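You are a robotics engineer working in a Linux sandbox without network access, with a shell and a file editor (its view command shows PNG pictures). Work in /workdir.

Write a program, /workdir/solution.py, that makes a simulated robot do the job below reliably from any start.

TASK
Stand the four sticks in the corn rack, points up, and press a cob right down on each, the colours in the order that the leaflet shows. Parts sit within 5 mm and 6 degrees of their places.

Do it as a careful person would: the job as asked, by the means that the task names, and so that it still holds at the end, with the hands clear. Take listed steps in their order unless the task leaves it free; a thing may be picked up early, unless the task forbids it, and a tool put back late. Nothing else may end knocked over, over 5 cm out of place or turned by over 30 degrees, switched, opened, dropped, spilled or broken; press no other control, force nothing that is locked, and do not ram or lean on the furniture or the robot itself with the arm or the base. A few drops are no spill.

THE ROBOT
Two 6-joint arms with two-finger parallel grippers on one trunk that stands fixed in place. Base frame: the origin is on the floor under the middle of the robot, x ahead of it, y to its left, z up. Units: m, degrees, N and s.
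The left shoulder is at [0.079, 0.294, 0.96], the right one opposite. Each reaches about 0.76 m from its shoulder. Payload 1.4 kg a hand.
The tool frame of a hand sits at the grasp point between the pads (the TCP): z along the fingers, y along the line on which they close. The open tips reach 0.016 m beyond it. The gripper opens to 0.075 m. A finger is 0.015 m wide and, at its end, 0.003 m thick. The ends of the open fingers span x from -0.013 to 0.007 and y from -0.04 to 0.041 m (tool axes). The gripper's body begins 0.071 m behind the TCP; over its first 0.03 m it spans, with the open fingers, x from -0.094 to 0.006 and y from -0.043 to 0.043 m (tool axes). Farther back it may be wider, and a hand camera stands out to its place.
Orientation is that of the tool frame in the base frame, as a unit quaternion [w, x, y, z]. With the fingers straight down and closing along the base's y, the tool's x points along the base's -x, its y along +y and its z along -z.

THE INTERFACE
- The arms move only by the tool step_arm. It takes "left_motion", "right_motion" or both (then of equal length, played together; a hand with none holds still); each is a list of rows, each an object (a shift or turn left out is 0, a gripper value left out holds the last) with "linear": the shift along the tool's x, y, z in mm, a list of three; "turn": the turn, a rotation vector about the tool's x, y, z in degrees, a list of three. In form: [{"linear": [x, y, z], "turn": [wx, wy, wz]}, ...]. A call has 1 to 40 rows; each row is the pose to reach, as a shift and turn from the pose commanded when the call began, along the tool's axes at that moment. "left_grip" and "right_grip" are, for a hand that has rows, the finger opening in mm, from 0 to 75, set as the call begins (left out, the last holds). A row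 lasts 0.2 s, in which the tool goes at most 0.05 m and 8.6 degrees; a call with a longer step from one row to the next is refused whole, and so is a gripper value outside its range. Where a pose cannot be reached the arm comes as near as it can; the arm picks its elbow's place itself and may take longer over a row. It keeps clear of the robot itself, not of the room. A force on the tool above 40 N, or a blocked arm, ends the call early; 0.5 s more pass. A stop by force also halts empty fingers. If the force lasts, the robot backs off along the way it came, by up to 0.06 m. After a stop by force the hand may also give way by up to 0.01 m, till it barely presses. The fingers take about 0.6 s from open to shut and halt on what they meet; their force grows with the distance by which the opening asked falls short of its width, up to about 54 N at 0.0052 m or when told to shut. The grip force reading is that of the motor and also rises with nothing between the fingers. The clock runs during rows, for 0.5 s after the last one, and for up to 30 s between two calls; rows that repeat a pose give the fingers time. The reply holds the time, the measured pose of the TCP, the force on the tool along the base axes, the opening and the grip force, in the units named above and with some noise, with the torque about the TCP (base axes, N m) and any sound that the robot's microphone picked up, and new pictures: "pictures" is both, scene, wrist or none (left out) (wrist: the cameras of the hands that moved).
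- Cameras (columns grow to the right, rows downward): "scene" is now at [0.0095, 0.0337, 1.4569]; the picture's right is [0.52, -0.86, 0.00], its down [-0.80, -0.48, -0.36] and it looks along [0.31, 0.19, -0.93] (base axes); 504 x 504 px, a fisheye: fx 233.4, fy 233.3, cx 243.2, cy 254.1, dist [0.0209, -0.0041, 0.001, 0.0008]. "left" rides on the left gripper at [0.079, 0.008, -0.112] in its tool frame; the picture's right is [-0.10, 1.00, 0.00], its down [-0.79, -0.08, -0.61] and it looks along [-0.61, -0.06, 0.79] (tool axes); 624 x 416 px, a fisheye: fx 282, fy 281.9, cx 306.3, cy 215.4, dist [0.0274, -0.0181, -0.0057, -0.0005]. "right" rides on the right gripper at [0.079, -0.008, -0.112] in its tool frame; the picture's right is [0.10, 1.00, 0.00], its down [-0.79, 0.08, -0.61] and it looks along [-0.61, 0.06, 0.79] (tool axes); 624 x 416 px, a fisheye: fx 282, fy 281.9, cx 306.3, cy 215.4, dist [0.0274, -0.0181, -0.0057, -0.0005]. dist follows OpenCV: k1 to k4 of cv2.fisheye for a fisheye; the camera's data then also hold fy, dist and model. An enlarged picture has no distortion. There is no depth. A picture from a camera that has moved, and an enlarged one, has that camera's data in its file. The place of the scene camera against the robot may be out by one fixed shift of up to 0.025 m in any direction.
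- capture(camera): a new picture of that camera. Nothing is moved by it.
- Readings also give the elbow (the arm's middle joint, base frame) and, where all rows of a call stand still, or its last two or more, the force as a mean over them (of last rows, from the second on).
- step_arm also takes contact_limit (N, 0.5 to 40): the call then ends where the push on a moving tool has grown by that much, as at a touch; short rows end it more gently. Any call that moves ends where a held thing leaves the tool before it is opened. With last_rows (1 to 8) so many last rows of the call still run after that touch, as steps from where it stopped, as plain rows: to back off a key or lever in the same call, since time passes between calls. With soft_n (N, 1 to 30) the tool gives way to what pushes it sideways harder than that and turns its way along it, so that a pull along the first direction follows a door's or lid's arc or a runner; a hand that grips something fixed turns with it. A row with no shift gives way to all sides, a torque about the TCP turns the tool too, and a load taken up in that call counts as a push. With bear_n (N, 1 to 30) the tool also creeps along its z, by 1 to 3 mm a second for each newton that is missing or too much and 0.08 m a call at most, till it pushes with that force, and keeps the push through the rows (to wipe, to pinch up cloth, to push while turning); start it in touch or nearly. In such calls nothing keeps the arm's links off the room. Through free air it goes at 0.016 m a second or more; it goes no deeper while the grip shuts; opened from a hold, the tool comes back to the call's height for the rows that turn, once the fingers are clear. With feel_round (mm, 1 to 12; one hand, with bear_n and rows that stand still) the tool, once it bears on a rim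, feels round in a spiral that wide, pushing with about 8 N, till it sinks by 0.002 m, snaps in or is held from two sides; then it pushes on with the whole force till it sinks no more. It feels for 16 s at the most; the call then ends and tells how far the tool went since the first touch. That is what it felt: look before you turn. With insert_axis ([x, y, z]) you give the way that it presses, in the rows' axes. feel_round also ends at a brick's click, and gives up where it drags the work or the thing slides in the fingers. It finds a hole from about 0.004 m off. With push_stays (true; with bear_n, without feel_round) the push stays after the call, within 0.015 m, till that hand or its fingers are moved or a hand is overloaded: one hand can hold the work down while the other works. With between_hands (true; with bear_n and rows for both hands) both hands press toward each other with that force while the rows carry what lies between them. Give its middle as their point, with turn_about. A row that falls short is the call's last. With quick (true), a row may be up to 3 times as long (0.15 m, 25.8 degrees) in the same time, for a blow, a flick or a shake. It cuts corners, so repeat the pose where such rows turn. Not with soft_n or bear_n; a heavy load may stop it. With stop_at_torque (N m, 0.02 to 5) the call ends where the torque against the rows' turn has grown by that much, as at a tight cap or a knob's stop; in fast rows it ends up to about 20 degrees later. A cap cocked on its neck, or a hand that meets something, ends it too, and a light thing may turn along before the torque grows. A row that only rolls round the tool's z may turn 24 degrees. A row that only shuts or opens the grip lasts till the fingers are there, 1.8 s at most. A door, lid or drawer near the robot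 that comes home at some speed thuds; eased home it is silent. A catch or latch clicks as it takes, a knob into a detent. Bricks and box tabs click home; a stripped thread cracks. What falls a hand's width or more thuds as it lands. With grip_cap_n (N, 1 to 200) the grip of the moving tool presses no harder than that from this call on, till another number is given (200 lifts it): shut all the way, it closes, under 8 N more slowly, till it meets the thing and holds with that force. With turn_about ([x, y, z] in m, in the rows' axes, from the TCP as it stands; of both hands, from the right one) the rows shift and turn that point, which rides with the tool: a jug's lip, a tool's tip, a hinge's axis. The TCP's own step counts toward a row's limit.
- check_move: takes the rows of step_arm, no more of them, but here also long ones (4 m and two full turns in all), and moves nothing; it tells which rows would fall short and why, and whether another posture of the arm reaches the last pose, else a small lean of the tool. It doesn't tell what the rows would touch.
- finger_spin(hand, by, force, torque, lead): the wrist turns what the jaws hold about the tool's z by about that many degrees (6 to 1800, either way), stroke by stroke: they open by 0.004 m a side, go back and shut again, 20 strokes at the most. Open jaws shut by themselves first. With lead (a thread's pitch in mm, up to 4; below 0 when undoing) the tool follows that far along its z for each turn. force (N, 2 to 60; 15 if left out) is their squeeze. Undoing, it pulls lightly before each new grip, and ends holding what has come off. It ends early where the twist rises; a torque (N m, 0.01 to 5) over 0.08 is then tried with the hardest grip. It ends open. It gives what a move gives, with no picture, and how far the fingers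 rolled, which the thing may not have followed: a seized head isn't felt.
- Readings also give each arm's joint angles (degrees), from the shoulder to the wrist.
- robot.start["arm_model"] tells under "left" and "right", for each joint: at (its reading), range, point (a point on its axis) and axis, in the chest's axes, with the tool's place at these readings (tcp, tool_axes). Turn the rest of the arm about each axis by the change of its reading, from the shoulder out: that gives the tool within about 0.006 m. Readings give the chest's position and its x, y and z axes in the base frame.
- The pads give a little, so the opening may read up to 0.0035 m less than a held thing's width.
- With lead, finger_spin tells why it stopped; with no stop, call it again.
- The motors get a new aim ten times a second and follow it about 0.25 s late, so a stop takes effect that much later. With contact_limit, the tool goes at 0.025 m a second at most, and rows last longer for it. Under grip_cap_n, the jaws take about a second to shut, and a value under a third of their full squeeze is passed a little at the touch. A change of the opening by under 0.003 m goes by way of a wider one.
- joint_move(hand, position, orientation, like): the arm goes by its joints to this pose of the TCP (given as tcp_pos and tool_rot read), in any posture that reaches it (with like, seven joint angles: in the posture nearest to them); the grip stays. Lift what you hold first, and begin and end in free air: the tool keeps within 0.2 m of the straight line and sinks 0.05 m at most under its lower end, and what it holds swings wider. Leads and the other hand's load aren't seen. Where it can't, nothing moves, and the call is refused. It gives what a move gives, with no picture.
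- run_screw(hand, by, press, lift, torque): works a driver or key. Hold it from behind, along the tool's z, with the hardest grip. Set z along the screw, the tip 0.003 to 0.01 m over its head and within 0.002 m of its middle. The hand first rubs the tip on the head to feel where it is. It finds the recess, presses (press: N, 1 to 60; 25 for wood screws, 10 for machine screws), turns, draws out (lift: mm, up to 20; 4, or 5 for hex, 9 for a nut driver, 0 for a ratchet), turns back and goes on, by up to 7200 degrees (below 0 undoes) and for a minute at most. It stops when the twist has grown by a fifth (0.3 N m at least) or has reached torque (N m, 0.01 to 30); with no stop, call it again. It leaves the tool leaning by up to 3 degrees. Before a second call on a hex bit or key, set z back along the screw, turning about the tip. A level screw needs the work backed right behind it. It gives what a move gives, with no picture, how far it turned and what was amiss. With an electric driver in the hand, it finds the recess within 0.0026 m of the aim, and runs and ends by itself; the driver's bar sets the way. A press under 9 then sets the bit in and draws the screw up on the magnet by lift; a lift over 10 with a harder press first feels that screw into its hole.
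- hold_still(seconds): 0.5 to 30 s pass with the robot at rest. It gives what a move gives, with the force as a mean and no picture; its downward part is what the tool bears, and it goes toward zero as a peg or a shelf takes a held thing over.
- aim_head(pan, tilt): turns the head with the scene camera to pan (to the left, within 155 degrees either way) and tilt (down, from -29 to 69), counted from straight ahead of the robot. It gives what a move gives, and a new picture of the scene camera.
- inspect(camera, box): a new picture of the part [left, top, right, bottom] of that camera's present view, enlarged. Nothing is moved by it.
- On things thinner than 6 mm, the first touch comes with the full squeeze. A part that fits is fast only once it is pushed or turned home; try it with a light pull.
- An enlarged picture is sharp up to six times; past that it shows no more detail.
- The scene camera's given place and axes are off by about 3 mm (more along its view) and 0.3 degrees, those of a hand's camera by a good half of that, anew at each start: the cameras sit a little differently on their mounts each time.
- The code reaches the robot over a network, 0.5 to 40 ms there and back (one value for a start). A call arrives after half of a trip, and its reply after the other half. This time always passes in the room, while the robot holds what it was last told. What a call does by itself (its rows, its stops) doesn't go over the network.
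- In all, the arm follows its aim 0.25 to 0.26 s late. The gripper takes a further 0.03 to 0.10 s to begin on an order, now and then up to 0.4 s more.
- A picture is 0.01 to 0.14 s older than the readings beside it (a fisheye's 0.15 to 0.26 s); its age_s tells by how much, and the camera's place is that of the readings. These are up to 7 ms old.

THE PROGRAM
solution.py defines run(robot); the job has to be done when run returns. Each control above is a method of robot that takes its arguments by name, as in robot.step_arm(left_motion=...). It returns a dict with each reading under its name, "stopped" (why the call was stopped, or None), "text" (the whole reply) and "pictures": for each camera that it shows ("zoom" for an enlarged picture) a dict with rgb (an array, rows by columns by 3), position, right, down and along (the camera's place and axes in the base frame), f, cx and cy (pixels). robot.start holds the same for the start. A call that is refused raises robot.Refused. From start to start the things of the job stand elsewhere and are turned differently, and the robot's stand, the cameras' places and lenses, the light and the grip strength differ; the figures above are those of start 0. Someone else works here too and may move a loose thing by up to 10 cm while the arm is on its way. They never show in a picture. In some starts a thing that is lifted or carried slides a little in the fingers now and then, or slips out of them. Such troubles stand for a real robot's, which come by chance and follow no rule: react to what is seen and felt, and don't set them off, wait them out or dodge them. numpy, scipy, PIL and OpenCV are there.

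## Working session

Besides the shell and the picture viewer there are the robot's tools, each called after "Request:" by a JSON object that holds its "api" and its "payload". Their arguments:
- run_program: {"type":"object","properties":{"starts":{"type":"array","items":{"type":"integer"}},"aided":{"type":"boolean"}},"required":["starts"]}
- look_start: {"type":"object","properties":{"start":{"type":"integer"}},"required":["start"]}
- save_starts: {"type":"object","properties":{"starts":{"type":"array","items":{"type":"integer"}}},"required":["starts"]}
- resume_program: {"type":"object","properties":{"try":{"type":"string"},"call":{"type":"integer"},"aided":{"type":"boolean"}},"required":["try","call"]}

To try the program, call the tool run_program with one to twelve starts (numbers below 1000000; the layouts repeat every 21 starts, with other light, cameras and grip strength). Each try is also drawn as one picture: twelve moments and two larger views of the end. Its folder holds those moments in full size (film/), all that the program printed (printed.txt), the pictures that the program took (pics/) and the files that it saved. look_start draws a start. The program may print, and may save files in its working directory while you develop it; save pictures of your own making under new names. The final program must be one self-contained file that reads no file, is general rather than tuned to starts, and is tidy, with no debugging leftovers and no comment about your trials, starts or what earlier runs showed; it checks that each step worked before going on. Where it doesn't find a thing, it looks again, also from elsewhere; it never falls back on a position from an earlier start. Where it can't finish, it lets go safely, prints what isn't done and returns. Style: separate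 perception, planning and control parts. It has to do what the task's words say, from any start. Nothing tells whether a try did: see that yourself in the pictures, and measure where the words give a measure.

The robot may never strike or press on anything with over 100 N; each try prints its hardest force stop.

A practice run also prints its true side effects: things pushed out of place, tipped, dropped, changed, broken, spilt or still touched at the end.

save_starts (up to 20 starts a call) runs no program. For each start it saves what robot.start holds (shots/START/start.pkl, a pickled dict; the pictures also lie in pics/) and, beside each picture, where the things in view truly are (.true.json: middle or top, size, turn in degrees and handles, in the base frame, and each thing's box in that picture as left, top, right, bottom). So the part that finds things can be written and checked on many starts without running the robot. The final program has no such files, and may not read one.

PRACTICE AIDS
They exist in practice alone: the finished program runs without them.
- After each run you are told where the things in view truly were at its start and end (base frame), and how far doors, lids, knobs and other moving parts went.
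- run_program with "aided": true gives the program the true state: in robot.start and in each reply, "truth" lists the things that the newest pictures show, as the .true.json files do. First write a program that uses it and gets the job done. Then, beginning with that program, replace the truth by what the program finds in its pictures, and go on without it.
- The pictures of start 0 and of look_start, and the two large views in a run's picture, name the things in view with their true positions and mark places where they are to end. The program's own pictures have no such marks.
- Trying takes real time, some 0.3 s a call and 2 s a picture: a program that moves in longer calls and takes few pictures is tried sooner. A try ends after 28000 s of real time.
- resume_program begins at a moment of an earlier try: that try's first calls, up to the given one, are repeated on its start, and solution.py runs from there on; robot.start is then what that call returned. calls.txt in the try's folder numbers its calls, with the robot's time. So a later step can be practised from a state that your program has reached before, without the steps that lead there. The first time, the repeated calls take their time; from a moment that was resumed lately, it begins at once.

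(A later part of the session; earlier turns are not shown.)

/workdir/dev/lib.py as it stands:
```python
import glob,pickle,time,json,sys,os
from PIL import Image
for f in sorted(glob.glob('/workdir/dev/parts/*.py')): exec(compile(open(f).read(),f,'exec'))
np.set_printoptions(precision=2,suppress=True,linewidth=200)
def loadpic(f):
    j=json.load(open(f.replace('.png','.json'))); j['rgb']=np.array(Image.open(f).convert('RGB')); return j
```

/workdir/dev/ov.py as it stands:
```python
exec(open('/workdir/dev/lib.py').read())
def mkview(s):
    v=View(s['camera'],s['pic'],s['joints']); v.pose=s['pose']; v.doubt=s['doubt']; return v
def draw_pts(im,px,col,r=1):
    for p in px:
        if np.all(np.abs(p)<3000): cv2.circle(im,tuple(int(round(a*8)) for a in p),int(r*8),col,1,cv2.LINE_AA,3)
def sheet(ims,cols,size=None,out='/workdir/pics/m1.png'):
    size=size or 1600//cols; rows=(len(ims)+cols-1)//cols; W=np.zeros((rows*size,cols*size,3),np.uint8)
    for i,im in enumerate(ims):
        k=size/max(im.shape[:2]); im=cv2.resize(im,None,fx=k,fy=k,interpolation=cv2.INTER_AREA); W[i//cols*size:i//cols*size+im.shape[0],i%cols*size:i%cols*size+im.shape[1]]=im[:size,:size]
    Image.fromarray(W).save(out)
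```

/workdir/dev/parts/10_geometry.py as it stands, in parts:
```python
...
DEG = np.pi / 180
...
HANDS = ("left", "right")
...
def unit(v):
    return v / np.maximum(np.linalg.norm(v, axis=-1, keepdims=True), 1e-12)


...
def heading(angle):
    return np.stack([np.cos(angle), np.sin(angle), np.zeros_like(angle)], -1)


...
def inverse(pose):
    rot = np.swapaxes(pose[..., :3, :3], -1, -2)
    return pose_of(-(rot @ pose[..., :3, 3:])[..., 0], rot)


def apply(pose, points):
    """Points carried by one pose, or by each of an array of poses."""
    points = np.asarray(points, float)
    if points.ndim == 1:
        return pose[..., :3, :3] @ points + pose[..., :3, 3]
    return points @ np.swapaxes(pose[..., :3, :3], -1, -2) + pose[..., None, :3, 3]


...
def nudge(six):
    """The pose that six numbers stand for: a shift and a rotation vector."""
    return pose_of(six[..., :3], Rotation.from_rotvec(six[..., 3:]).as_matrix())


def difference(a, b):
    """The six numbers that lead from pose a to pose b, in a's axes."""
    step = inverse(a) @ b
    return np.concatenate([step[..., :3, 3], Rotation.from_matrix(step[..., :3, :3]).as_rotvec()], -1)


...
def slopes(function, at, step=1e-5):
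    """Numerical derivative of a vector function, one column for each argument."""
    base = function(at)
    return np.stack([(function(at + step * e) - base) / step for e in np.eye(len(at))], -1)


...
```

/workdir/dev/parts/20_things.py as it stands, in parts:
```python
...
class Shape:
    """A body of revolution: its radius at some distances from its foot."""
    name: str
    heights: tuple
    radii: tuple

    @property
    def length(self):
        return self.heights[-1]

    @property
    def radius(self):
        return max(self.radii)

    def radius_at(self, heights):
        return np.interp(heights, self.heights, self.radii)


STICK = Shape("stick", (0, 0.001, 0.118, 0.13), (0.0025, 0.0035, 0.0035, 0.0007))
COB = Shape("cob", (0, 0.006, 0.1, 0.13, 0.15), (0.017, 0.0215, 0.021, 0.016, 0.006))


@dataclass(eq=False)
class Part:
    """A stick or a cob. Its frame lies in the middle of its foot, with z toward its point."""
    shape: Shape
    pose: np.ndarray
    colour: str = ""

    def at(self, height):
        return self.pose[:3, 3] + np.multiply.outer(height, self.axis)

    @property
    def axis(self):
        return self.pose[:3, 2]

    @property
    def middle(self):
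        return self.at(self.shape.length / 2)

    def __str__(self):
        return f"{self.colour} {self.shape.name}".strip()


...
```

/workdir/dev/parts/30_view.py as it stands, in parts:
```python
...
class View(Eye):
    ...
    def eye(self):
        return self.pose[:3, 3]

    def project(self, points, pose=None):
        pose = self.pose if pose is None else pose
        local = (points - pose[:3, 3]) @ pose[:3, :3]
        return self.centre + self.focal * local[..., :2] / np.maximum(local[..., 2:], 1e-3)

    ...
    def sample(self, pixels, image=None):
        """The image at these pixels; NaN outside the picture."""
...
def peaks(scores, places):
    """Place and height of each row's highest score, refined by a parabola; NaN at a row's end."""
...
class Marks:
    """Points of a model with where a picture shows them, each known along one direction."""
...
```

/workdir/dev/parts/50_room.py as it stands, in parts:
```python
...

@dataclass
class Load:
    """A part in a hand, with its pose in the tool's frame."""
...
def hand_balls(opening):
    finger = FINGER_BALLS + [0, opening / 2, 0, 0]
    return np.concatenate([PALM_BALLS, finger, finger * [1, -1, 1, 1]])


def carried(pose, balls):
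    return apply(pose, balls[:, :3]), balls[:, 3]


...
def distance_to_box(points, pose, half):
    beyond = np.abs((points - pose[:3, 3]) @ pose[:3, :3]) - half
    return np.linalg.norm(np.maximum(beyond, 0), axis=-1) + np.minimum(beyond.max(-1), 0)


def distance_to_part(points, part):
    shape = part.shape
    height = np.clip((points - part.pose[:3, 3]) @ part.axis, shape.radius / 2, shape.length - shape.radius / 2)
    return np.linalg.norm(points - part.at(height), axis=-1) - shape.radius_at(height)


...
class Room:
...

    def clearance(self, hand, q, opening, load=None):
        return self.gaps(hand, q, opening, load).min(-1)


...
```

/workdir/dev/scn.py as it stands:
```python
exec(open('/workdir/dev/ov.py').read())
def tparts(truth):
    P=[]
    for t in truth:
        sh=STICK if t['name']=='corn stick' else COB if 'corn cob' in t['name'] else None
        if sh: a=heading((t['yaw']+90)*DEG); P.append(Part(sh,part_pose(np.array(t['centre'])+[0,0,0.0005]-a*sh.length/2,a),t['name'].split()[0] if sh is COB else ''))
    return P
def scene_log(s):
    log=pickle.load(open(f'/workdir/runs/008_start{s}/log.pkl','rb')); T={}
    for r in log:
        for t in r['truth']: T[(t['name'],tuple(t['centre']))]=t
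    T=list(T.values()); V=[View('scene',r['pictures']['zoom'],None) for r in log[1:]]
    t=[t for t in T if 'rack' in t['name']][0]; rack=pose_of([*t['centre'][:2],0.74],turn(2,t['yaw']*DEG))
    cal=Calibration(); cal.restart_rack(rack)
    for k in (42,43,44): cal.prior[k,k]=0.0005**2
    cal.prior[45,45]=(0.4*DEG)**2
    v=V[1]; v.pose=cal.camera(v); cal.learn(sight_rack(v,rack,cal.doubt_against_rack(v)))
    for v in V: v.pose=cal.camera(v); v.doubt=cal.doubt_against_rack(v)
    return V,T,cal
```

```bash
cd /workdir/dev; python3 - <<'E'
s=open('parts/20_things.py').read()
s=s.replace('''    radii: tuple

''','''    radii: tuple
    roughness: float        # how far its outline strays from that

''').replace("(0.0025, 0.0035, 0.0035, 0.0007))","(0.0025, 0.0035, 0.0035, 0.0007), 0.0002)").replace("0.016, 0.006))","0.016, 0.006), 0.001)")
s=s.replace('''@dataclass(eq=False)
class Part:''','''STICK_SEAT = -0.038         # height of a seated stick's foot over the rack's top
COB_SEAT = 0.052            # the same for a cob that is right down

# Tints (log of red over green, and of blue over green), and how much they vary.
TINTS = {"wood": (0.26, -0.42, 0.1, 0.12), "white": (0.15, -0.3, 0.08, 0.09), "yellow": (0.35, -1.1, 0.13, 0.3),
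         "red": (0.9, -0.35, 0.25, 0.18), "purple": (0.28, 0.2, 0.14, 0.13)}
COB_COLOURS = ("white", "yellow", "red", "purple")


@dataclass(eq=False)
class Part:''').replace('colour: str = ""','colour: str = "wood"').replace('''f"{self.colour} {self.shape.name}".strip()''','''"stick" if self.shape is STICK else f"{self.colour} cob"''')
open('parts/20_things.py','w').write(s)
E
cat > parts/40_parts.py <<'E'
# ======================================================================================
# Perception: sticks and cobs
# ======================================================================================

TONE_STEP = np.array([0.08, 0.08, 0.3])     # a clear difference in the two tints and in brightness


def tones(rgb, blur):
    """Two tints and the brightness, all as logarithms."""
    logs = np.log(cv2.GaussianBlur(rgb, (0, 0), blur) + 10)
    return np.stack([logs[..., 0] - logs[..., 1], logs[..., 2] - logs[..., 1], logs.mean(-1)], -1)


def likeness(tone, colour):
    tint = np.array(TINTS[colour])
    return np.exp(-0.5 * np.sum(((tone[..., :2] - tint[:2]) / tint[2:]) ** 2, -1))


def edge_merit(inside, outside, colour):
    """From 0 to 1: how much these tones look like the edge of a thing of that colour."""
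    contrast = np.sum(((inside - outside) / TONE_STEP) ** 2, -1)
    return likeness(inside, colour) ** 0.4 * contrast / (contrast + 2) * (1 - 0.5 * likeness(outside, colour))


def outline(view, shape, camera, count=240):
    """Points of a shape's outline, as seen by a camera posed in its frame, and their outward normals."""
    ring = heading(np.linspace(0, 2 * np.pi, 48, endpoint=False))
    rings = np.concatenate([radius * ring + height * Z for height, radius in zip(shape.heights, shape.radii)])
    pixels = view.project(rings, camera)
    hull = cv2.convexHull(pixels.astype(np.float32), returnPoints=False)[:, 0]
    hull = np.append(hull, hull[0])
    run = np.r_[0, np.cumsum(np.linalg.norm(np.diff(rings[hull], axis=0), axis=1))]
    places = np.linspace(0, run[-1], count, endpoint=False)
    points = np.stack([np.interp(places, run, column) for column in rings[hull].T], -1)
    sides = np.diff(pixels[hull], axis=0)[np.searchsorted(run, places, "right") - 1]
    return points, unit(sides[:, ::-1] * [1, -1])


def pose_doubt(shift, swivel, pivot):
    """Covariance of a part's pose that may shift, and swivel about a point on its axis."""
    lever = np.eye(6)
    lever[0, 4], lever[1, 3] = -pivot, pivot
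    spread = np.r_[np.broadcast_to(shift, 3), np.broadcast_to(swivel, 2), 1e-3]
    return lever @ np.diag(spread ** 2) @ lever.T


@dataclass
class Guess:
    """A part to look for, the doubt of its pose, and the hand that carries it, if one does."""
    part: Part
    doubt: np.ndarray
    carrier: str = None


class Silhouette:
    """One part in one view. `visible` tells which of some points in the part's frame are not hidden."""

    def __init__(self, view, part, visible):
        self.view, self.part, self.visible = view, part, visible
        self.scale = view.focal / np.linalg.norm(part.middle - view.eye)        # pixels for a metre
        self.inset = min(0.45 * part.shape.radius, 0.0035) * self.scale
        self.marks, self.support = None, 0.0

    def trace(self, camera, count):
        points, normals = outline(self.view, self.part.shape, camera, count)
        pixels = self.view.project(points, camera)
        inside = np.all((pixels > 3) & (pixels < np.array(self.view.raw.shape[1::-1]) - 4), 1)
        keep = inside & self.visible(points)
        return points[keep], pixels[keep], normals[keep]

    def search(self, camera, doubt):
        """The camera's pose in the part's frame that lays the outline best on edges of the part's colour."""
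        points, _, normals = self.trace(camera, 120)
        if len(points) < 12:
            return camera
        image = tones(self.view.raw, max(0.45 * self.inset, 0.8))
        limit = np.array(image.shape[1::-1]) - 1
        root = np.linalg.cholesky(doubt)
        random = np.random.default_rng(3)
        tries = np.r_[np.zeros((1, 6)), random.normal(0, 1.5, (1500, 6))]
        for spread in (0.7, 0.45, 0.3, 0.2, 0.12, 0.07, 0.04, 0.0):
            moves = tries @ root.T * [1, 1, 1, 1, 1, 0]
            pixels = self.view.project(apply(nudge(moves), points), camera)
            sides = [np.clip(np.rint(pixels + s * self.inset * normals), 0, limit).astype(int) for s in (-1, 1)]
            merit = edge_merit(*(image[side[..., 1], side[..., 0]] for side in sides), self.part.colour).mean(1)
            best = tries[np.argsort(0.004 * np.sum(tries ** 2, 1) - merit)[:20]]
            tries = np.r_[best, np.repeat(best, 20, 0) + random.normal(0, spread, (400, 6)) * random.uniform(0.3, 1, (400, 1))]
        return inverse(nudge(best[0] @ root.T * [1, 1, 1, 1, 1, 0])) @ camera

    def mark(self, camera, reach):
        """Find the edges within so many insets of the outline."""
        points, pixels, normals = self.trace(camera, 240)
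        self.marks, self.support = None, 0.0
        if len(points) < 25:
            return
        blur = max(0.8, self.part.shape.roughness * self.scale)
        reach = max(reach * self.inset, 2.0) + blur
        steps = np.linspace(-reach, reach, 25)
        tone = self.view.sample(pixels[:, None] + steps[:, None] * normals[:, None], tones(self.view.raw, blur))
        inside, outside = tone[:, :4].mean(1), tone[:, -4:].mean(1)
        level = np.sum(tone * ((inside - outside) / TONE_STEP ** 2)[:, None], -1)
        offsets, _ = peaks(level[:, :-2] - level[:, 2:], steps[1:-1])
        merit = np.nan_to_num(edge_merit(inside, outside, self.part.colour))
        good = np.isfinite(offsets) & (merit > 0.12)
        self.support = good.mean()
        if good.sum() >= 15:
            self.error = 0.4 + self.part.shape.roughness * self.scale
            weights = np.sqrt(merit[good]) / self.error / 2
            self.marks = Marks(points[good], pixels[good] + offsets[good, None] * normals[good], normals[good], weights)

    def residuals(self, camera, swelling):
        """Robust misses of the marks; the whole outline may look swollen or shrunk by a little."""
        misses = (self.marks.misses(self.view, camera) + swelling * 0.6 * self.error) / (1.5 * self.error)
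        return np.sign(misses) * np.sqrt(np.log1p(misses ** 2)) * 1.5 * self.error * self.marks.weights

    def agreement(self, camera):
        """The share of the outline that should be seen and is."""
        if self.marks is None:
            return 0.0
        return self.support * np.mean(np.abs(self.marks.misses(self.view, camera)) < 2.5 * self.error)


class Fit:
    """Poses of some parts and of the cameras that see them, fitted together to the parts' outlines.

    `hidden(view, part, points)` tells which points in the room something else hides from a view.
    """

    LEAST_SUPPORT = 0.4

    def __init__(self, views, guesses, hidden):
        self.views, self.guesses = views, guesses
        self.roots = [np.linalg.cholesky(item.doubt) for item in guesses + views]
        self.pairs = list(itertools.product(range(len(views)), range(len(guesses))))
        self.state = np.zeros(6 * len(self.roots) + len(self.pairs))       # in standard deviations
        self.covariance = np.eye(len(self.state))
        self.silhouettes = {}
        for v, g in self.pairs:
            view, part = views[v], guesses[g].part
            silhouette = Silhouette(view, part, lambda points, view=view, part=part:
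                                    ~hidden(view, part, apply(part.pose, points)))
            start = self.camera(v, g)
            moves = slopes(lambda state: difference(inverse(start), inverse(self.camera(v, g, state)) @ np.eye(4)), self.state)
            lever = slopes(lambda six: difference(np.eye(4), start @ inverse(start) @ nudge(six)), np.zeros(6))
            doubt = moves @ self.covariance @ moves.T + np.diag(np.r_[np.full(3, 0.0005), np.full(3, 0.003)] ** 2)
            silhouette.mark(silhouette.search(start, doubt), 1.0)
            if silhouette.marks is not None and silhouette.support > self.LEAST_SUPPORT:
                self.silhouettes[v, g] = silhouette
                self.solve(wide=True)
        for reach in (0.9, 0.7):
            for (v, g), silhouette in list(self.silhouettes.items()):
                silhouette.mark(self.camera(v, g), reach)
                if silhouette.marks is None:
                    del self.silhouettes[v, g]
            self.solve()

    def moved(self, k, state):
        return nudge(self.roots[k] @ (self.state if state is None else state)[6 * k:6 * k + 6])

    def view_pose(self, v, state=None):
        return self.views[v].pose @ self.moved(len(self.guesses) + v, state)

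    def part_pose(self, g, state=None):
        pose = self.guesses[g].part.pose @ self.moved(g, state)
        for v, view in enumerate(self.views):
            if view.camera == self.guesses[g].carrier:
                return self.view_pose(v, state) @ inverse(view.pose) @ pose
        return pose

    def camera(self, v, g, state=None):
        return inverse(self.part_pose(g, state)) @ self.view_pose(v, state)

    def solve(self, wide=False):
        swellings = 6 * len(self.roots)

        def residuals(state, loose=False):
            rows = [state]
            for (v, g), silhouette in self.silhouettes.items():
                camera = self.camera(v, g, state)
                rows.append(silhouette.marks.misses(silhouette.view, camera) * silhouette.marks.weights if loose
                            else silhouette.residuals(camera, state[swellings + self.pairs.index((v, g))]))
            return np.concatenate(rows)

        if wide:
            self.state = least_squares(residuals, self.state, args=(True,), max_nfev=4).x
        result = least_squares(residuals, self.state, max_nfev=8)
        self.state, self.covariance = result.x, np.linalg.inv(result.jac.T @ result.jac)

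    def agreement(self, g, v=None):
        """How much of a part's outline is found in one view, or in the best one."""
        return max([silhouette.agreement(self.camera(*pair)) for pair, silhouette in self.silhouettes.items()
                    if pair[1] == g and v in (None, pair[0])], default=0.0)


E
python3 - <<'E'
s=open('/workdir/dev/parts/40_parts.py').read()
s=s.replace("""            moves = slopes(lambda state: difference(inverse(start), inverse(self.camera(v, g, state)) @ np.eye(4)), self.state)
            lever = slopes(lambda six: difference(np.eye(4), start @ inverse(start) @ nudge(six)), np.zeros(6))
""","""            moves = slopes(lambda state: difference(inverse(start), inverse(self.camera(v, g, state))), self.state)
""")
open('/workdir/dev/parts/40_parts.py','w').write(s)
s=open('/workdir/dev/parts/50_room.py').read()
s=s.replace('''@dataclass
class Room:''','''def hidden_by_balls(eye, points, middles, radii):
    """Which points have one of the balls between them and the eye."""
    away = np.linalg.norm(middles - eye, axis=1) > radii + 0.025
    rays, offsets = points - eye, middles[away] - eye
    share = np.clip(offsets @ rays.T / np.sum(rays ** 2, 1), 0, 1)
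    return (np.linalg.norm(share[..., None] * rays - offsets[:, None], axis=-1) < 0.9 * radii[away, None]).any(0)


@dataclass
class Room:''')
s=s.replace('''    def clearance(self''','''    def hides(self, eye, points, part):
        """Which points of a part lie in or behind the room's other things."""
        line = points[:, None] + np.linspace(0, 0.6, 16)[:, None] * (eye - points[:, None])
        depths = [distance_to_box(line, *box) for box in self.boxes[:1]]
        depths += [distance_to_part(line, other) for other in self.parts if other is not part and other.shape is COB]
        return np.any([(depth < 0.001).any(1) for depth in depths] + [np.zeros(len(points), bool)], 0)

    def clearance(self''')
open('/workdir/dev/parts/50_room.py','w').write(s)
E
cat >> ov.py <<'E'
def show_fit(fit,v,label=''):
    view=fit.views[v]; im=view.raw.astype(np.uint8).copy()
    for g,G in enumerate(fit.guesses):
        c0=inverse(G.part.pose)@view.pose; draw_pts(im,view.project(outline(view,G.part.shape,c0,60)[0],c0),(0,128,255),0.7)
        c=fit.camera(v,g); draw_pts(im,view.project(outline(view,G.part.shape,c,120)[0],c),(255,0,255),0.7)
        S=fit.silhouettes.get((v,g))
        if S: draw_pts(im,S.marks.pixels,(0,255,0),0.5)
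        label+=' %.2f'%fit.agreement(g,v)
    cv2.putText(im,label,(5,25),0,0.8,(0,255,255),2); return im
E
cat > t_fit.py <<'E'
exec(open('/workdir/dev/ov.py').read())
ims=[]; rng=np.random.default_rng(0)
for run in ('014','015'):
  for s in pickle.load(open(f'../runs/{run}_start7/shots.pkl','rb')):
    if s['tag'] in ('atpick','pressed','stands') or s['camera']=='scene': continue
    v=mkview(s); v.doubt=v.doubt+np.diag(np.r_[np.full(3,0.003),np.full(3,0.3*DEG)]**2); sh=STICK if s['shape']=='stick' else COB
    part=Part(sh,s['part']@nudge(np.r_[rng.normal(0,0.004,3),rng.normal(0,0.03,2),0]),s['colour'] or 'wood')
    balls=[carried(s['tools'][h],hand_balls(s['open'][h])) for h in HANDS]
    t=time.time(); fit=Fit([v],[Guess(part,pose_doubt(0.006,4*DEG,0.06))],lambda view,p,P:np.any([hidden_by_balls(view.eye,P,*b) for b in balls],0))
    P=v.pose@inverse(fit.camera(0,0)); print(s['tag'],'%.2fs'%(time.time()-t),(apply(P,sh.length/2*Z)-s['truth']['centre'])*1000,'tilt %.1f'%(np.arccos(P[2,2])/DEG),s['truth']['tilt'],'swell %.1f'%fit.state[-1])
    ims.append(show_fit(fit,0,s['tag']))
sheet(ims[:12],4)
E
python3 t_fit.py
```

```text
prepick 0.46s [-2.07  1.53 -0.21] tilt 90.0 90 swell 0.5
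lifted 0.27s [8.46 2.35 0.88] tilt 92.1 90 swell -0.5
giver 0.31s [-1.73  1.47  2.56] tilt 42.6 42 swell -0.6
taker 0.36s [-0.4  -5.33  2.97] tilt 41.5 42 swell -0.2
taken 0.38s [-1.45 -1.53  3.64] tilt 42.7 43 swell -0.6
given 0.38s [-1.23  1.63  2.95] tilt 42.6 43 swell -0.1
hover 0.35s [4.03 3.77 0.95] tilt 1.2 1 swell 0.6
hover 0.38s [ 2.37 14.32 -1.87] tilt 3.5 1 swell -1.0
prepick 0.48s [-1.78  0.67 -0.91] tilt 89.0 90 swell -0.2
lifted 0.47s [-1.18  2.11 -1.19] tilt 88.4 90 swell 0.1
hover 0.50s [1.31 3.53 5.44] tilt 1.4 1 swell -0.3
hover 0.42s [0.72 2.75 2.52] tilt 1.7 1 swell -1.0
```

View /workdir/pics/m1.png

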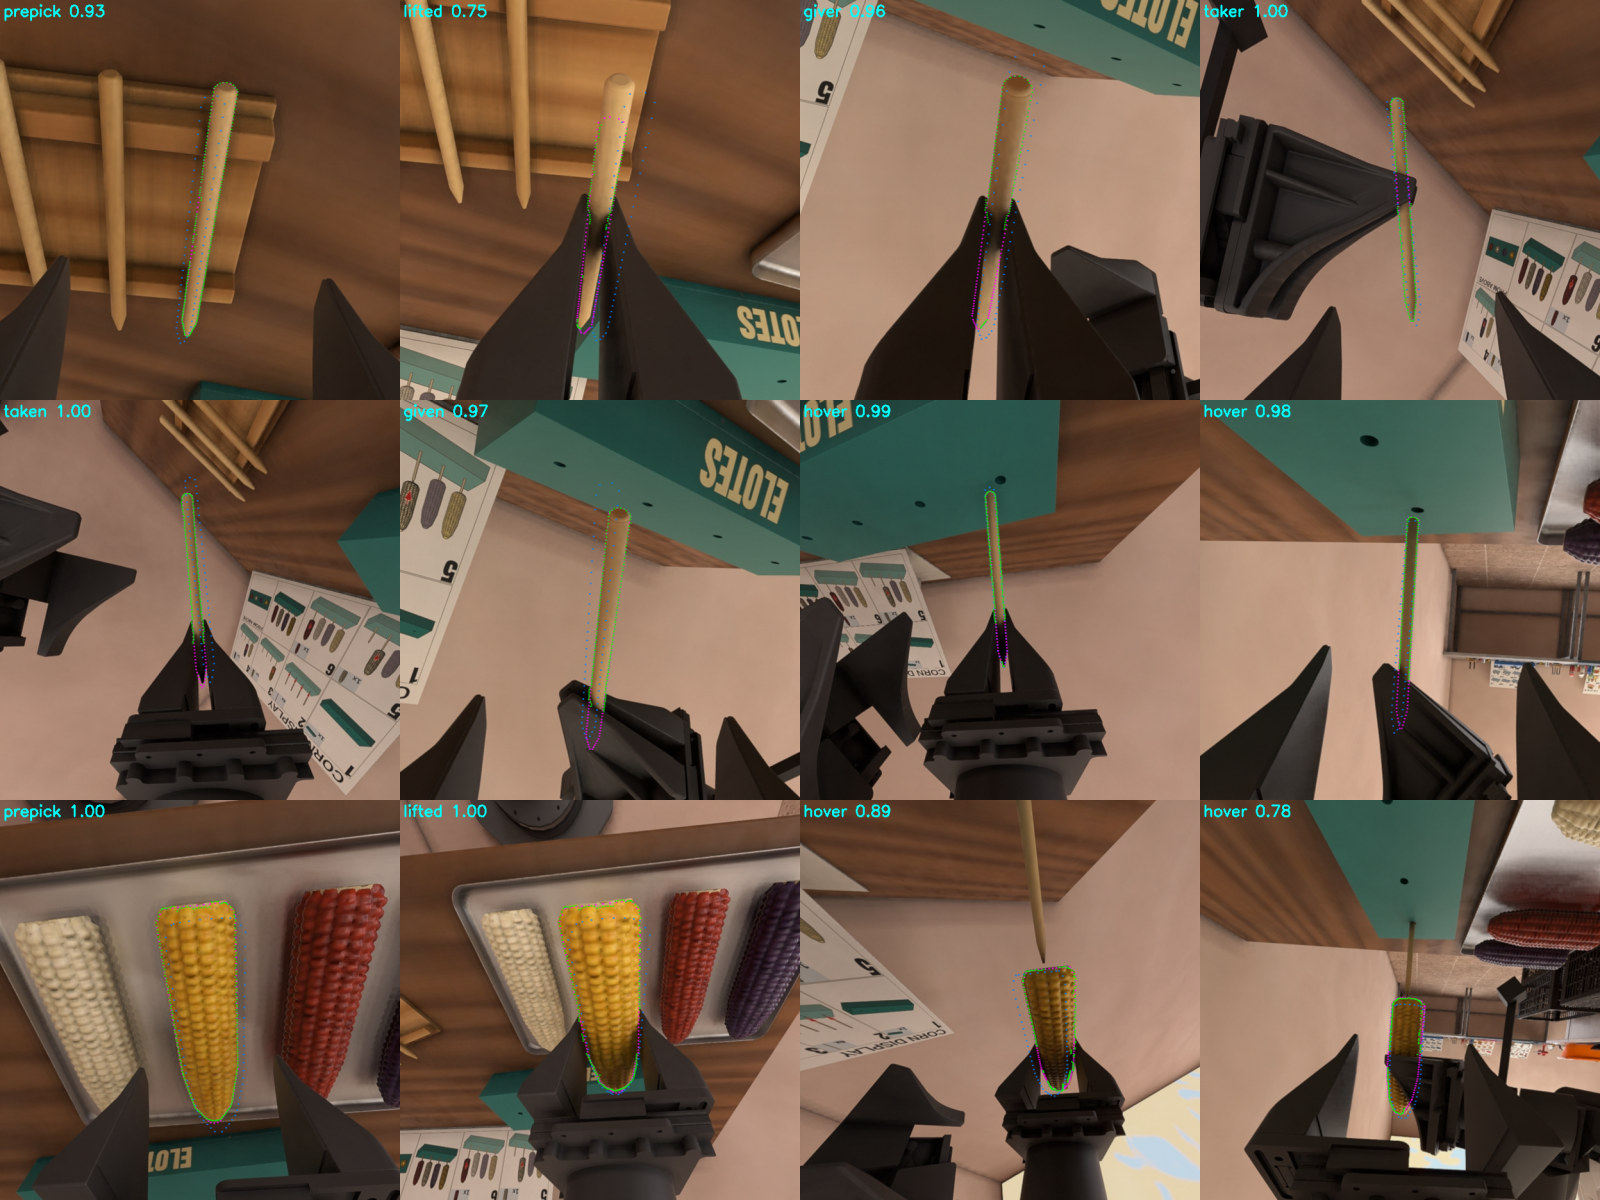

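```bash
cd /workdir/dev; python3 - <<'E'
s=open('parts/40_parts.py').read()
s=s.replace("""        points, _, normals = self.trace(camera, 120)
        if len(points) < 12:
            return camera
""","""        points, _, normals = self.trace(camera, 240)
        if len(points) < 25:
            return camera
        keep = self.at_ends(points) | (np.arange(len(points)) % 3 == 0)
        points, normals = points[keep], normals[keep]
        weights = np.where(self.at_ends(points), self.END_WEIGHT[self.part.shape], 1.0)
""").replace("""self.part.colour).mean(1)
""","""self.part.colour)
            merit = merit @ weights / weights.sum()
""").replace("""    def trace(self""","""    def at_ends(self, points):
        return (points[:, 2] < 0.0012) | (points[:, 2] > self.part.shape.length - 0.009)

    def trace(self""").replace('''are not hidden."""

''','''are not hidden."""

    END_WEIGHT = {STICK: 2.0, COB: 0.6}

''')
open('parts/40_parts.py','w').write(s)
E
python3 t_fit.py; python3 - <<'E'
exec(open('/workdir/dev/scn.py').read())
ims=[]
for s in (0,5,10):
    V,T,cal=scene_log(s); ims.append(V[4].raw.astype(np.uint8))
    v=V[0]; g=np.stack(np.meshgrid(np.arange(1.15,0.2,-0.002),np.arange(0.65,-0.75,-0.002),indexing='ij'),-1)
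    ims.append(np.nan_to_num(v.sample(v.project(np.concatenate([g,np.full(g.shape[:2]+(1,),0.74)],-1)))).astype(np.uint8))
    print([t for t in T if 'leaf' in t['name']])
sheet(ims[::2]+ims[1::2],3,520)
E
grep -h -o '"name": "corn leaflet[^}]*' ../shots/*/pics/*.true.json | head -30 | cut -c24-130 | sort -u | head -8
```

```text
prepick 0.51s [-2.08  1.52 -0.19] tilt 90.0 90 swell 0.5
lifted 0.42s [ 0.23 -0.58 -0.71] tilt 89.4 90 swell 0.2
giver 0.41s [-1.73  1.47  2.57] tilt 42.6 42 swell -0.6
taker 0.47s [-0.4  -5.33  2.96] tilt 41.5 42 swell -0.2
taken 0.42s [-1.46 -1.53  3.64] tilt 42.7 43 swell -0.6
given 0.41s [-1.21  1.63  2.96] tilt 42.6 43 swell -0.1
hover 0.44s [4.01 3.77 0.97] tilt 1.2 1 swell 0.6
hover 0.39s [ 2.37 14.32 -1.87] tilt 3.5 1 swell -1.0
prepick 0.64s [-1.78  0.67 -0.91] tilt 89.0 90 swell -0.2
lifted 0.56s [-1.18  2.11 -1.19] tilt 88.4 90 swell 0.1
hover 0.54s [0.   3.74 5.46] tilt 1.8 1 swell -0.1
hover 0.50s [0.74 2.68 2.5 ] tilt 1.7 1 swell -1.0
[]
[]
[]
```

View /workdir/pics/m1.png

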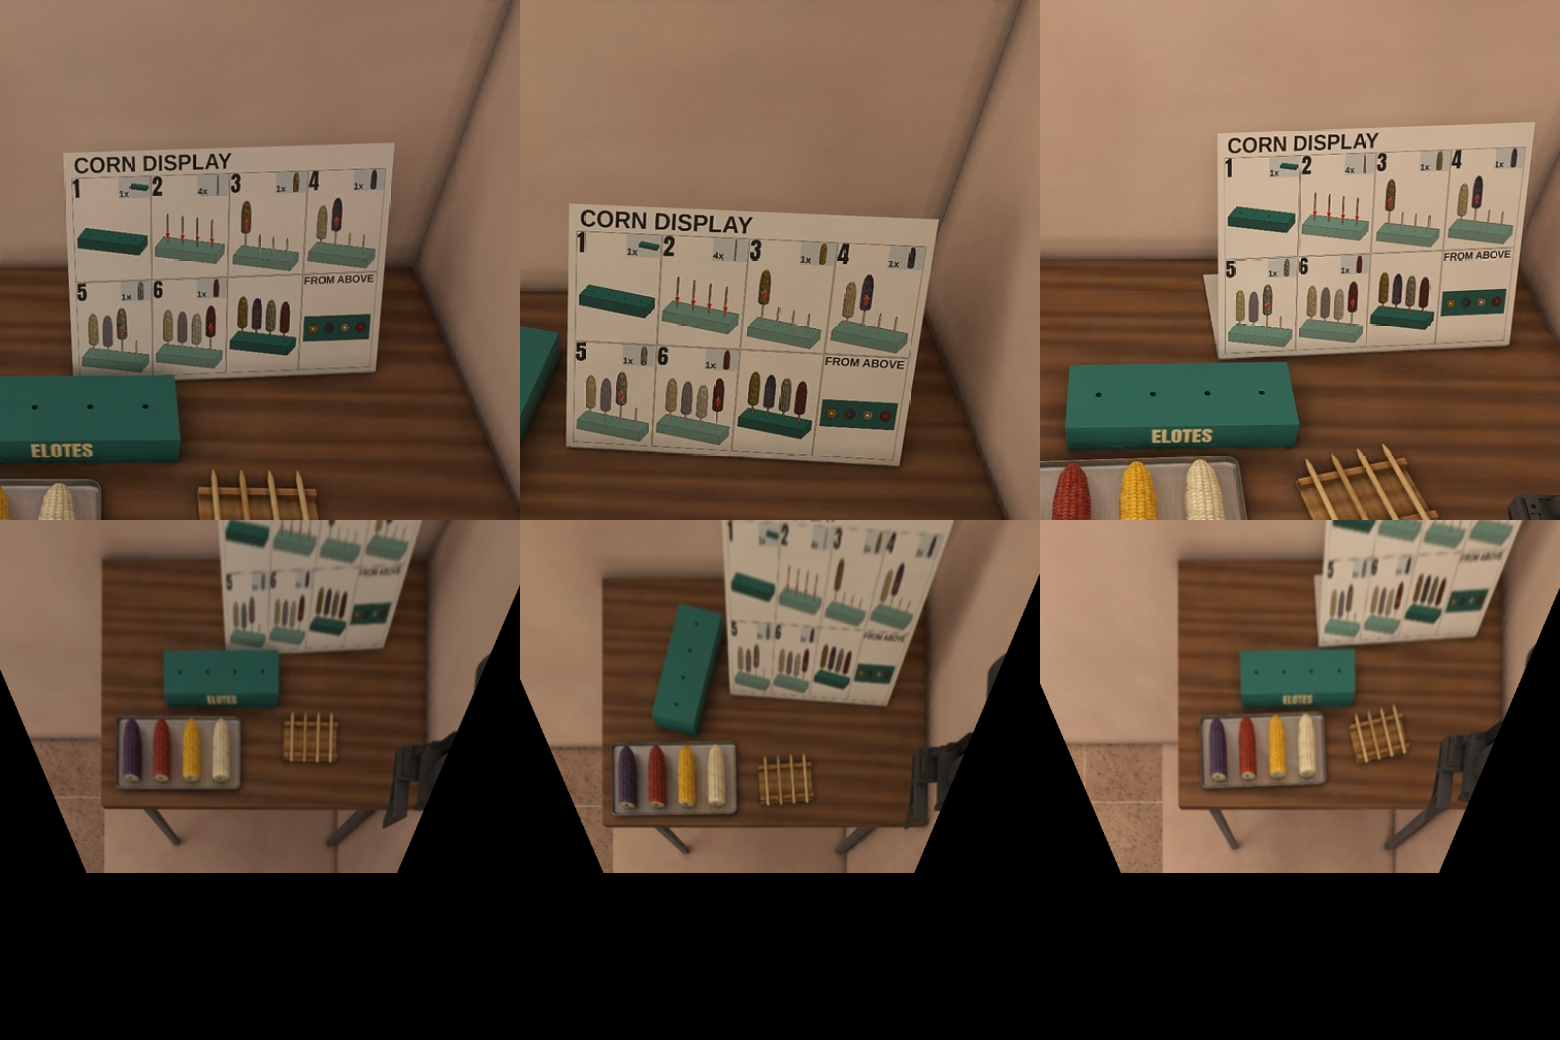

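```bash
cd /workdir/dev; wc -l parts/*.py *.py; cat build.sh; cat parts/10_geometry.py parts/20_things.py
```

```text
   188 parts/10_geometry.py
    78 parts/20_things.py
   322 parts/30_view.py
   202 parts/40_parts.py
   199 parts/50_room.py
   167 parts/55_grips.py
   120 parts/60_body.py
    93 base.py
    12 c6.py
    27 calfit.py
    27 calfit2.py
    33 calfit3.py
    10 calfit4.py
    29 calfit5.py
    27 exp1.py
    27 exp2.py
    13 exp3.py
    11 exp4.py
    20 feas.py
    20 kin0.py
    16 layouts.py
     6 lib.py
    12 mont.py
    20 ov.py
    15 plot.py
    91 rackfit0.py
    48 rackfit1.py
    19 scn.py
    23 t_cal.py
    12 t_fit.py
    23 t_plan.py
    16 x5.py
    15 x6.py
    18 x7.py
    22 x8.py
   105 x_common.py
  2086 total
#!/bin/bash
# build.sh [extra files]: parts + extras -> solution.py
cd /workdir/dev; cat parts/*.py "$@" > ../solution.py; python3 -m py_compile ../solution.py && wc -l ../solution.py
"""Stand four sticks in the corn rack and press a cob down on each, in the leaflet's order.

The arms' readings are too rough for the job, so the program first calibrates both arms and
all cameras on the rack. Every part is picked up lying, passed between the hands where that
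gives a better hold, and guided into place under the eyes of both hand cameras.

Parts: geometry and kinematics, perception, planning, control. Lengths are in metres and
angles in radians; poses are 4 x 4 matrices in the base frame.
"""
import itertools
from dataclasses import dataclass, field, replace

import cv2
import numpy as np
from scipy import ndimage
from scipy.optimize import least_squares
from scipy.spatial.transform import Rotation

# ======================================================================================
# Geometry and kinematics
# ======================================================================================

DEG = np.pi / 180
X, Y, Z = np.eye(3)
HANDS = ("left", "right")
SIGN = {"left": 1.0, "right": -1.0}
OTHER = {"left": "right", "right": "left"}


class Trouble(Exception):
    """A step did not work."""


def unit(v):
    return v / np.maximum(np.linalg.norm(v, axis=-1, keepdims=True), 1e-12)


def angle_between(a, b):
    return np.arccos(np.clip(np.sum(unit(a) * unit(b), -1), -1, 1))


def heading(angle):
    return np.stack([np.cos(angle), np.sin(angle), np.zeros_like(angle)], -1)


def turn(axis, angle):
    """Rotation about coordinate axis 0, 1 or 2, for one angle or an array of them."""
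    angle = np.asarray(angle, float)
    i, j = (axis + 1) % 3, (axis + 2) % 3
    rot = np.zeros(angle.shape + (3, 3))
    rot[..., axis, axis] = 1
    rot[..., i, i] = rot[..., j, j] = np.cos(angle)
    rot[..., j, i] = np.sin(angle)
    rot[..., i, j] = -rot[..., j, i]
    return rot


def pose_of(position, rot=np.eye(3)):
    position = np.asarray(position, float)
    pose = np.zeros(np.broadcast_shapes(position.shape[:-1], rot.shape[:-2]) + (4, 4))
    pose[..., :3, :3], pose[..., :3, 3], pose[..., 3, 3] = rot, position, 1
    return pose


def inverse(pose):
    rot = np.swapaxes(pose[..., :3, :3], -1, -2)
    return pose_of(-(rot @ pose[..., :3, 3:])[..., 0], rot)


def apply(pose, points):
    """Points carried by one pose, or by each of an array of poses."""
    points = np.asarray(points, float)
    if points.ndim == 1:
        return pose[..., :3, :3] @ points + pose[..., :3, 3]
    return points @ np.swapaxes(pose[..., :3, :3], -1, -2) + pose[..., None, :3, 3]


def shifted(pose, shift):
    return pose_of(pose[..., :3, 3] + shift, pose[..., :3, :3])


def nudge(six):
    """The pose that six numbers stand for: a shift and a rotation vector."""
    return pose_of(six[..., :3], Rotation.from_rotvec(six[..., 3:]).as_matrix())


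def difference(a, b):
    """The six numbers that lead from pose a to pose b, in a's axes."""
    step = inverse(a) @ b
    return np.concatenate([step[..., :3, 3], Rotation.from_matrix(step[..., :3, :3]).as_rotvec()], -1)


def between(a, b, fractions):
    return a @ nudge(np.outer(fractions, difference(a, b)))


def swing(a, b):
    """The smallest rotation that takes direction a to direction b."""
    return Rotation.from_rotvec(unit(np.cross(a, b)) * angle_between(a, b)).as_matrix()


def slopes(function, at, step=1e-5):
    """Numerical derivative of a vector function, one column for each argument."""
    base = function(at)
    return np.stack([(function(at + step * e) - base) / step for e in np.eye(len(at))], -1)


# Joints are counted as: azimuth, shoulder, elbow, wrist pitch, wrist yaw, roll.
# At zero the upper arm is upright, and the forearm and the tool point ahead.
ARM_ROOT = {hand: np.array([0.06, 0.3 * SIGN[hand], 0.96]) for hand in HANDS}
SHOULDER_OFFSET, UPPER_ARM, WRIST_LINK = 0.02, 0.264, 0.074
FOREARM = np.array([0.245, 0.0, 0.06])
WRIST_TO_TCP = np.array([0.044, 0.0, 0.1663])
TOOL_AT_ZERO = np.array([[0.0, 0.0, 1.0], [0.0, 1.0, 0.0], [-1.0, 0.0, 0.0]])
ELBOW_STRAIGHT = -np.arctan2(FOREARM[0], FOREARM[2])
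JOINT_LOW = np.array([-100 * DEG, -60 * DEG, ELBOW_STRAIGHT, -88 * DEG, -88 * DEG, -118 * DEG])
JOINT_HIGH = np.array([100, 118, 85, 88, 88, 118]) * DEG


def tool_axes(azimuth, pitch, roll=0.0):
    """Tool orientation: pointing to the azimuth, down by the pitch, camera underneath at no roll."""
    return turn(2, azimuth) @ turn(1, pitch) @ turn(0, roll) @ TOOL_AT_ZERO


def joints_from_reading(hand, degrees):
    a, s = np.array(degrees, float) * DEG, SIGN[hand]
    return np.array([-s * a[0], a[1], a[3] - np.pi / 2, a[4], s * (a[5] - np.pi / 2), -s * a[6]])


def link_frames(hand, q):
    """Frames at the shoulder, the elbow, the wrist's pitch joint, its yaw joint, and the tool."""
    base = turn(2, q[..., 0])
    upper = base @ turn(1, q[..., 1])
    fore = upper @ turn(1, q[..., 2])
    wrist = fore @ turn(1, q[..., 3])
    palm = wrist @ turn(2, q[..., 4])
    tool = palm @ turn(0, q[..., 5]) @ TOOL_AT_ZERO
    shoulder_at = ARM_ROOT[hand] + base[..., 0] * SHOULDER_OFFSET
    elbow_at = shoulder_at + upper[..., 2] * UPPER_ARM
    wrist_at = elbow_at + fore @ FOREARM
    palm_at = wrist_at + wrist[..., 0] * WRIST_LINK
    return (pose_of(shoulder_at, upper), pose_of(elbow_at, fore), pose_of(wrist_at, wrist),
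            pose_of(palm_at, palm), pose_of(palm_at + tool @ WRIST_TO_TCP, tool))


def forward(hand, q):
    return link_frames(hand, q)[-1]


def solve_joints(hand, pose):
    """Joint angles for a tool pose; beyond its reach the elbow comes out straight."""
    rot = pose[..., :3, :3]
    palm = pose[..., :3, 3] - rot @ WRIST_TO_TCP - ARM_ROOT[hand]
    azimuth = np.arctan2(palm[..., 1], palm[..., 0])
    m = turn(2, -azimuth) @ rot @ TOOL_AT_ZERO.T
    pitch = np.arctan2(-m[..., 2, 0], m[..., 0, 0])
    out = np.hypot(palm[..., 0], palm[..., 1]) - SHOULDER_OFFSET - WRIST_LINK * np.cos(pitch)
    up = palm[..., 2] + WRIST_LINK * np.sin(pitch)
    a, b = UPPER_ARM, np.linalg.norm(FOREARM)
    bend = np.arccos(np.clip((out ** 2 + up ** 2 - a * a - b * b) / (2 * a * b), -1, 1))
    shoulder = np.arctan2(out, up) - np.arctan2(b * np.sin(bend), a + b * np.cos(bend))
    elbow = bend + ELBOW_STRAIGHT
    wrist = (pitch - shoulder - elbow + np.pi) % (2 * np.pi) - np.pi
    return np.stack([azimuth, shoulder, elbow, wrist, np.arcsin(np.clip(m[..., 1, 0], -1, 1)),
                     np.arctan2(-m[..., 1, 2], m[..., 1, 1])], -1)


def joint_room(q):
    """How far the joints are from their limits; a nearly straight elbow counts as at its limit."""
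    room = np.minimum(q - JOINT_LOW, JOINT_HIGH - q)
    room[..., 2] = np.minimum(room[..., 2], q[..., 2] - ELBOW_STRAIGHT - 9 * DEG)
    return room.min(-1)


def gravity_torques(hand, q):
    """Rough torque of the arm's own weight on each joint, in N m."""
    shoulder, elbow, wrist, palm, tool = link_frames(hand, q)
    at = [f[..., :3, 3] for f in (shoulder, elbow, wrist, palm)]
    masses = ((1.5, (at[0] + at[1]) / 2), (1.0, (at[1] + at[2]) / 2), (0.5, at[3]),
              (1.0, at[3] + 0.066 * tool[..., :3, 2]))
    axes = (shoulder[..., :3, 1],) * 3 + (palm[..., :3, 2],)
    torques = np.zeros(q.shape)
    for j in range(4):
        moment = sum(mass * np.cross(centre - at[j], -9.81 * Z) for mass, centre in masses[j:])
        torques[..., j + 1] = np.sum(axes[j] * moment, -1)
    return torques


# ======================================================================================
# The things of the job
# ======================================================================================

TABLE_HEIGHT_GUESS = 0.74
CLUTTER_HEIGHT = 0.017      # the tray's rim and the stick rest stay below this

# The rack's frame lies on the table under its middle; x runs along the holes, from left
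# to right for someone who faces the label.
RACK_HALF = np.array([0.145, 0.055])
RACK_HEIGHT = 0.045
RACK_CORNERS = np.array([[sx * RACK_HALF[0], sy * RACK_HALF[1], z] for z in (RACK_HEIGHT, 0.0)
                         for sx, sy in ((-1, -1), (1, -1), (1, 1), (-1, 1))])
RACK_HOLES = np.array([[x, 0.0, RACK_HEIGHT] for x in (-0.105, -0.035, 0.035, 0.105)])


@dataclass(frozen=True)
class Shape:
    """A body of revolution: its radius at some distances from its foot."""
    name: str
    heights: tuple
    radii: tuple
    roughness: float        # how far its outline strays from that

    @property
    def length(self):
        return self.heights[-1]

    @property
    def radius(self):
        return max(self.radii)

    def radius_at(self, heights):
        return np.interp(heights, self.heights, self.radii)


STICK = Shape("stick", (0, 0.001, 0.118, 0.13), (0.0025, 0.0035, 0.0035, 0.0007), 0.0002)
COB = Shape("cob", (0, 0.006, 0.1, 0.13, 0.15), (0.017, 0.0215, 0.021, 0.016, 0.006), 0.001)


STICK_SEAT = -0.038         # height of a seated stick's foot over the rack's top
COB_SEAT = 0.052            # the same for a cob that is right down

# Tints (log of red over green, and of blue over green), and how much they vary.
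TINTS = {"wood": (0.26, -0.42, 0.1, 0.12), "white": (0.15, -0.3, 0.08, 0.09), "yellow": (0.35, -1.1, 0.13, 0.3),
         "red": (0.9, -0.35, 0.25, 0.18), "purple": (0.28, 0.2, 0.14, 0.13)}
COB_COLOURS = ("white", "yellow", "red", "purple")


@dataclass(eq=False)
class Part:
    """A stick or a cob. Its frame lies in the middle of its foot, with z toward its point."""
    shape: Shape
    pose: np.ndarray
    colour: str = "wood"

    def at(self, height):
        return self.pose[:3, 3] + np.multiply.outer(height, self.axis)

    @property
    def axis(self):
        return self.pose[:3, 2]

    @property
    def middle(self):
        return self.at(self.shape.length / 2)

    def __str__(self):
        return "stick" if self.shape is STICK else f"{self.colour} cob"


def part_pose(foot, axis):
    """A part's frame; its x points down if the part lies, and ahead if it stands."""
    axis = unit(np.asarray(axis, float))
    across = unit(np.cross(axis, X if abs(axis[2]) > 0.9 else -Z))
    return pose_of(foot, np.stack([np.cross(across, axis), across, axis], -1))
```

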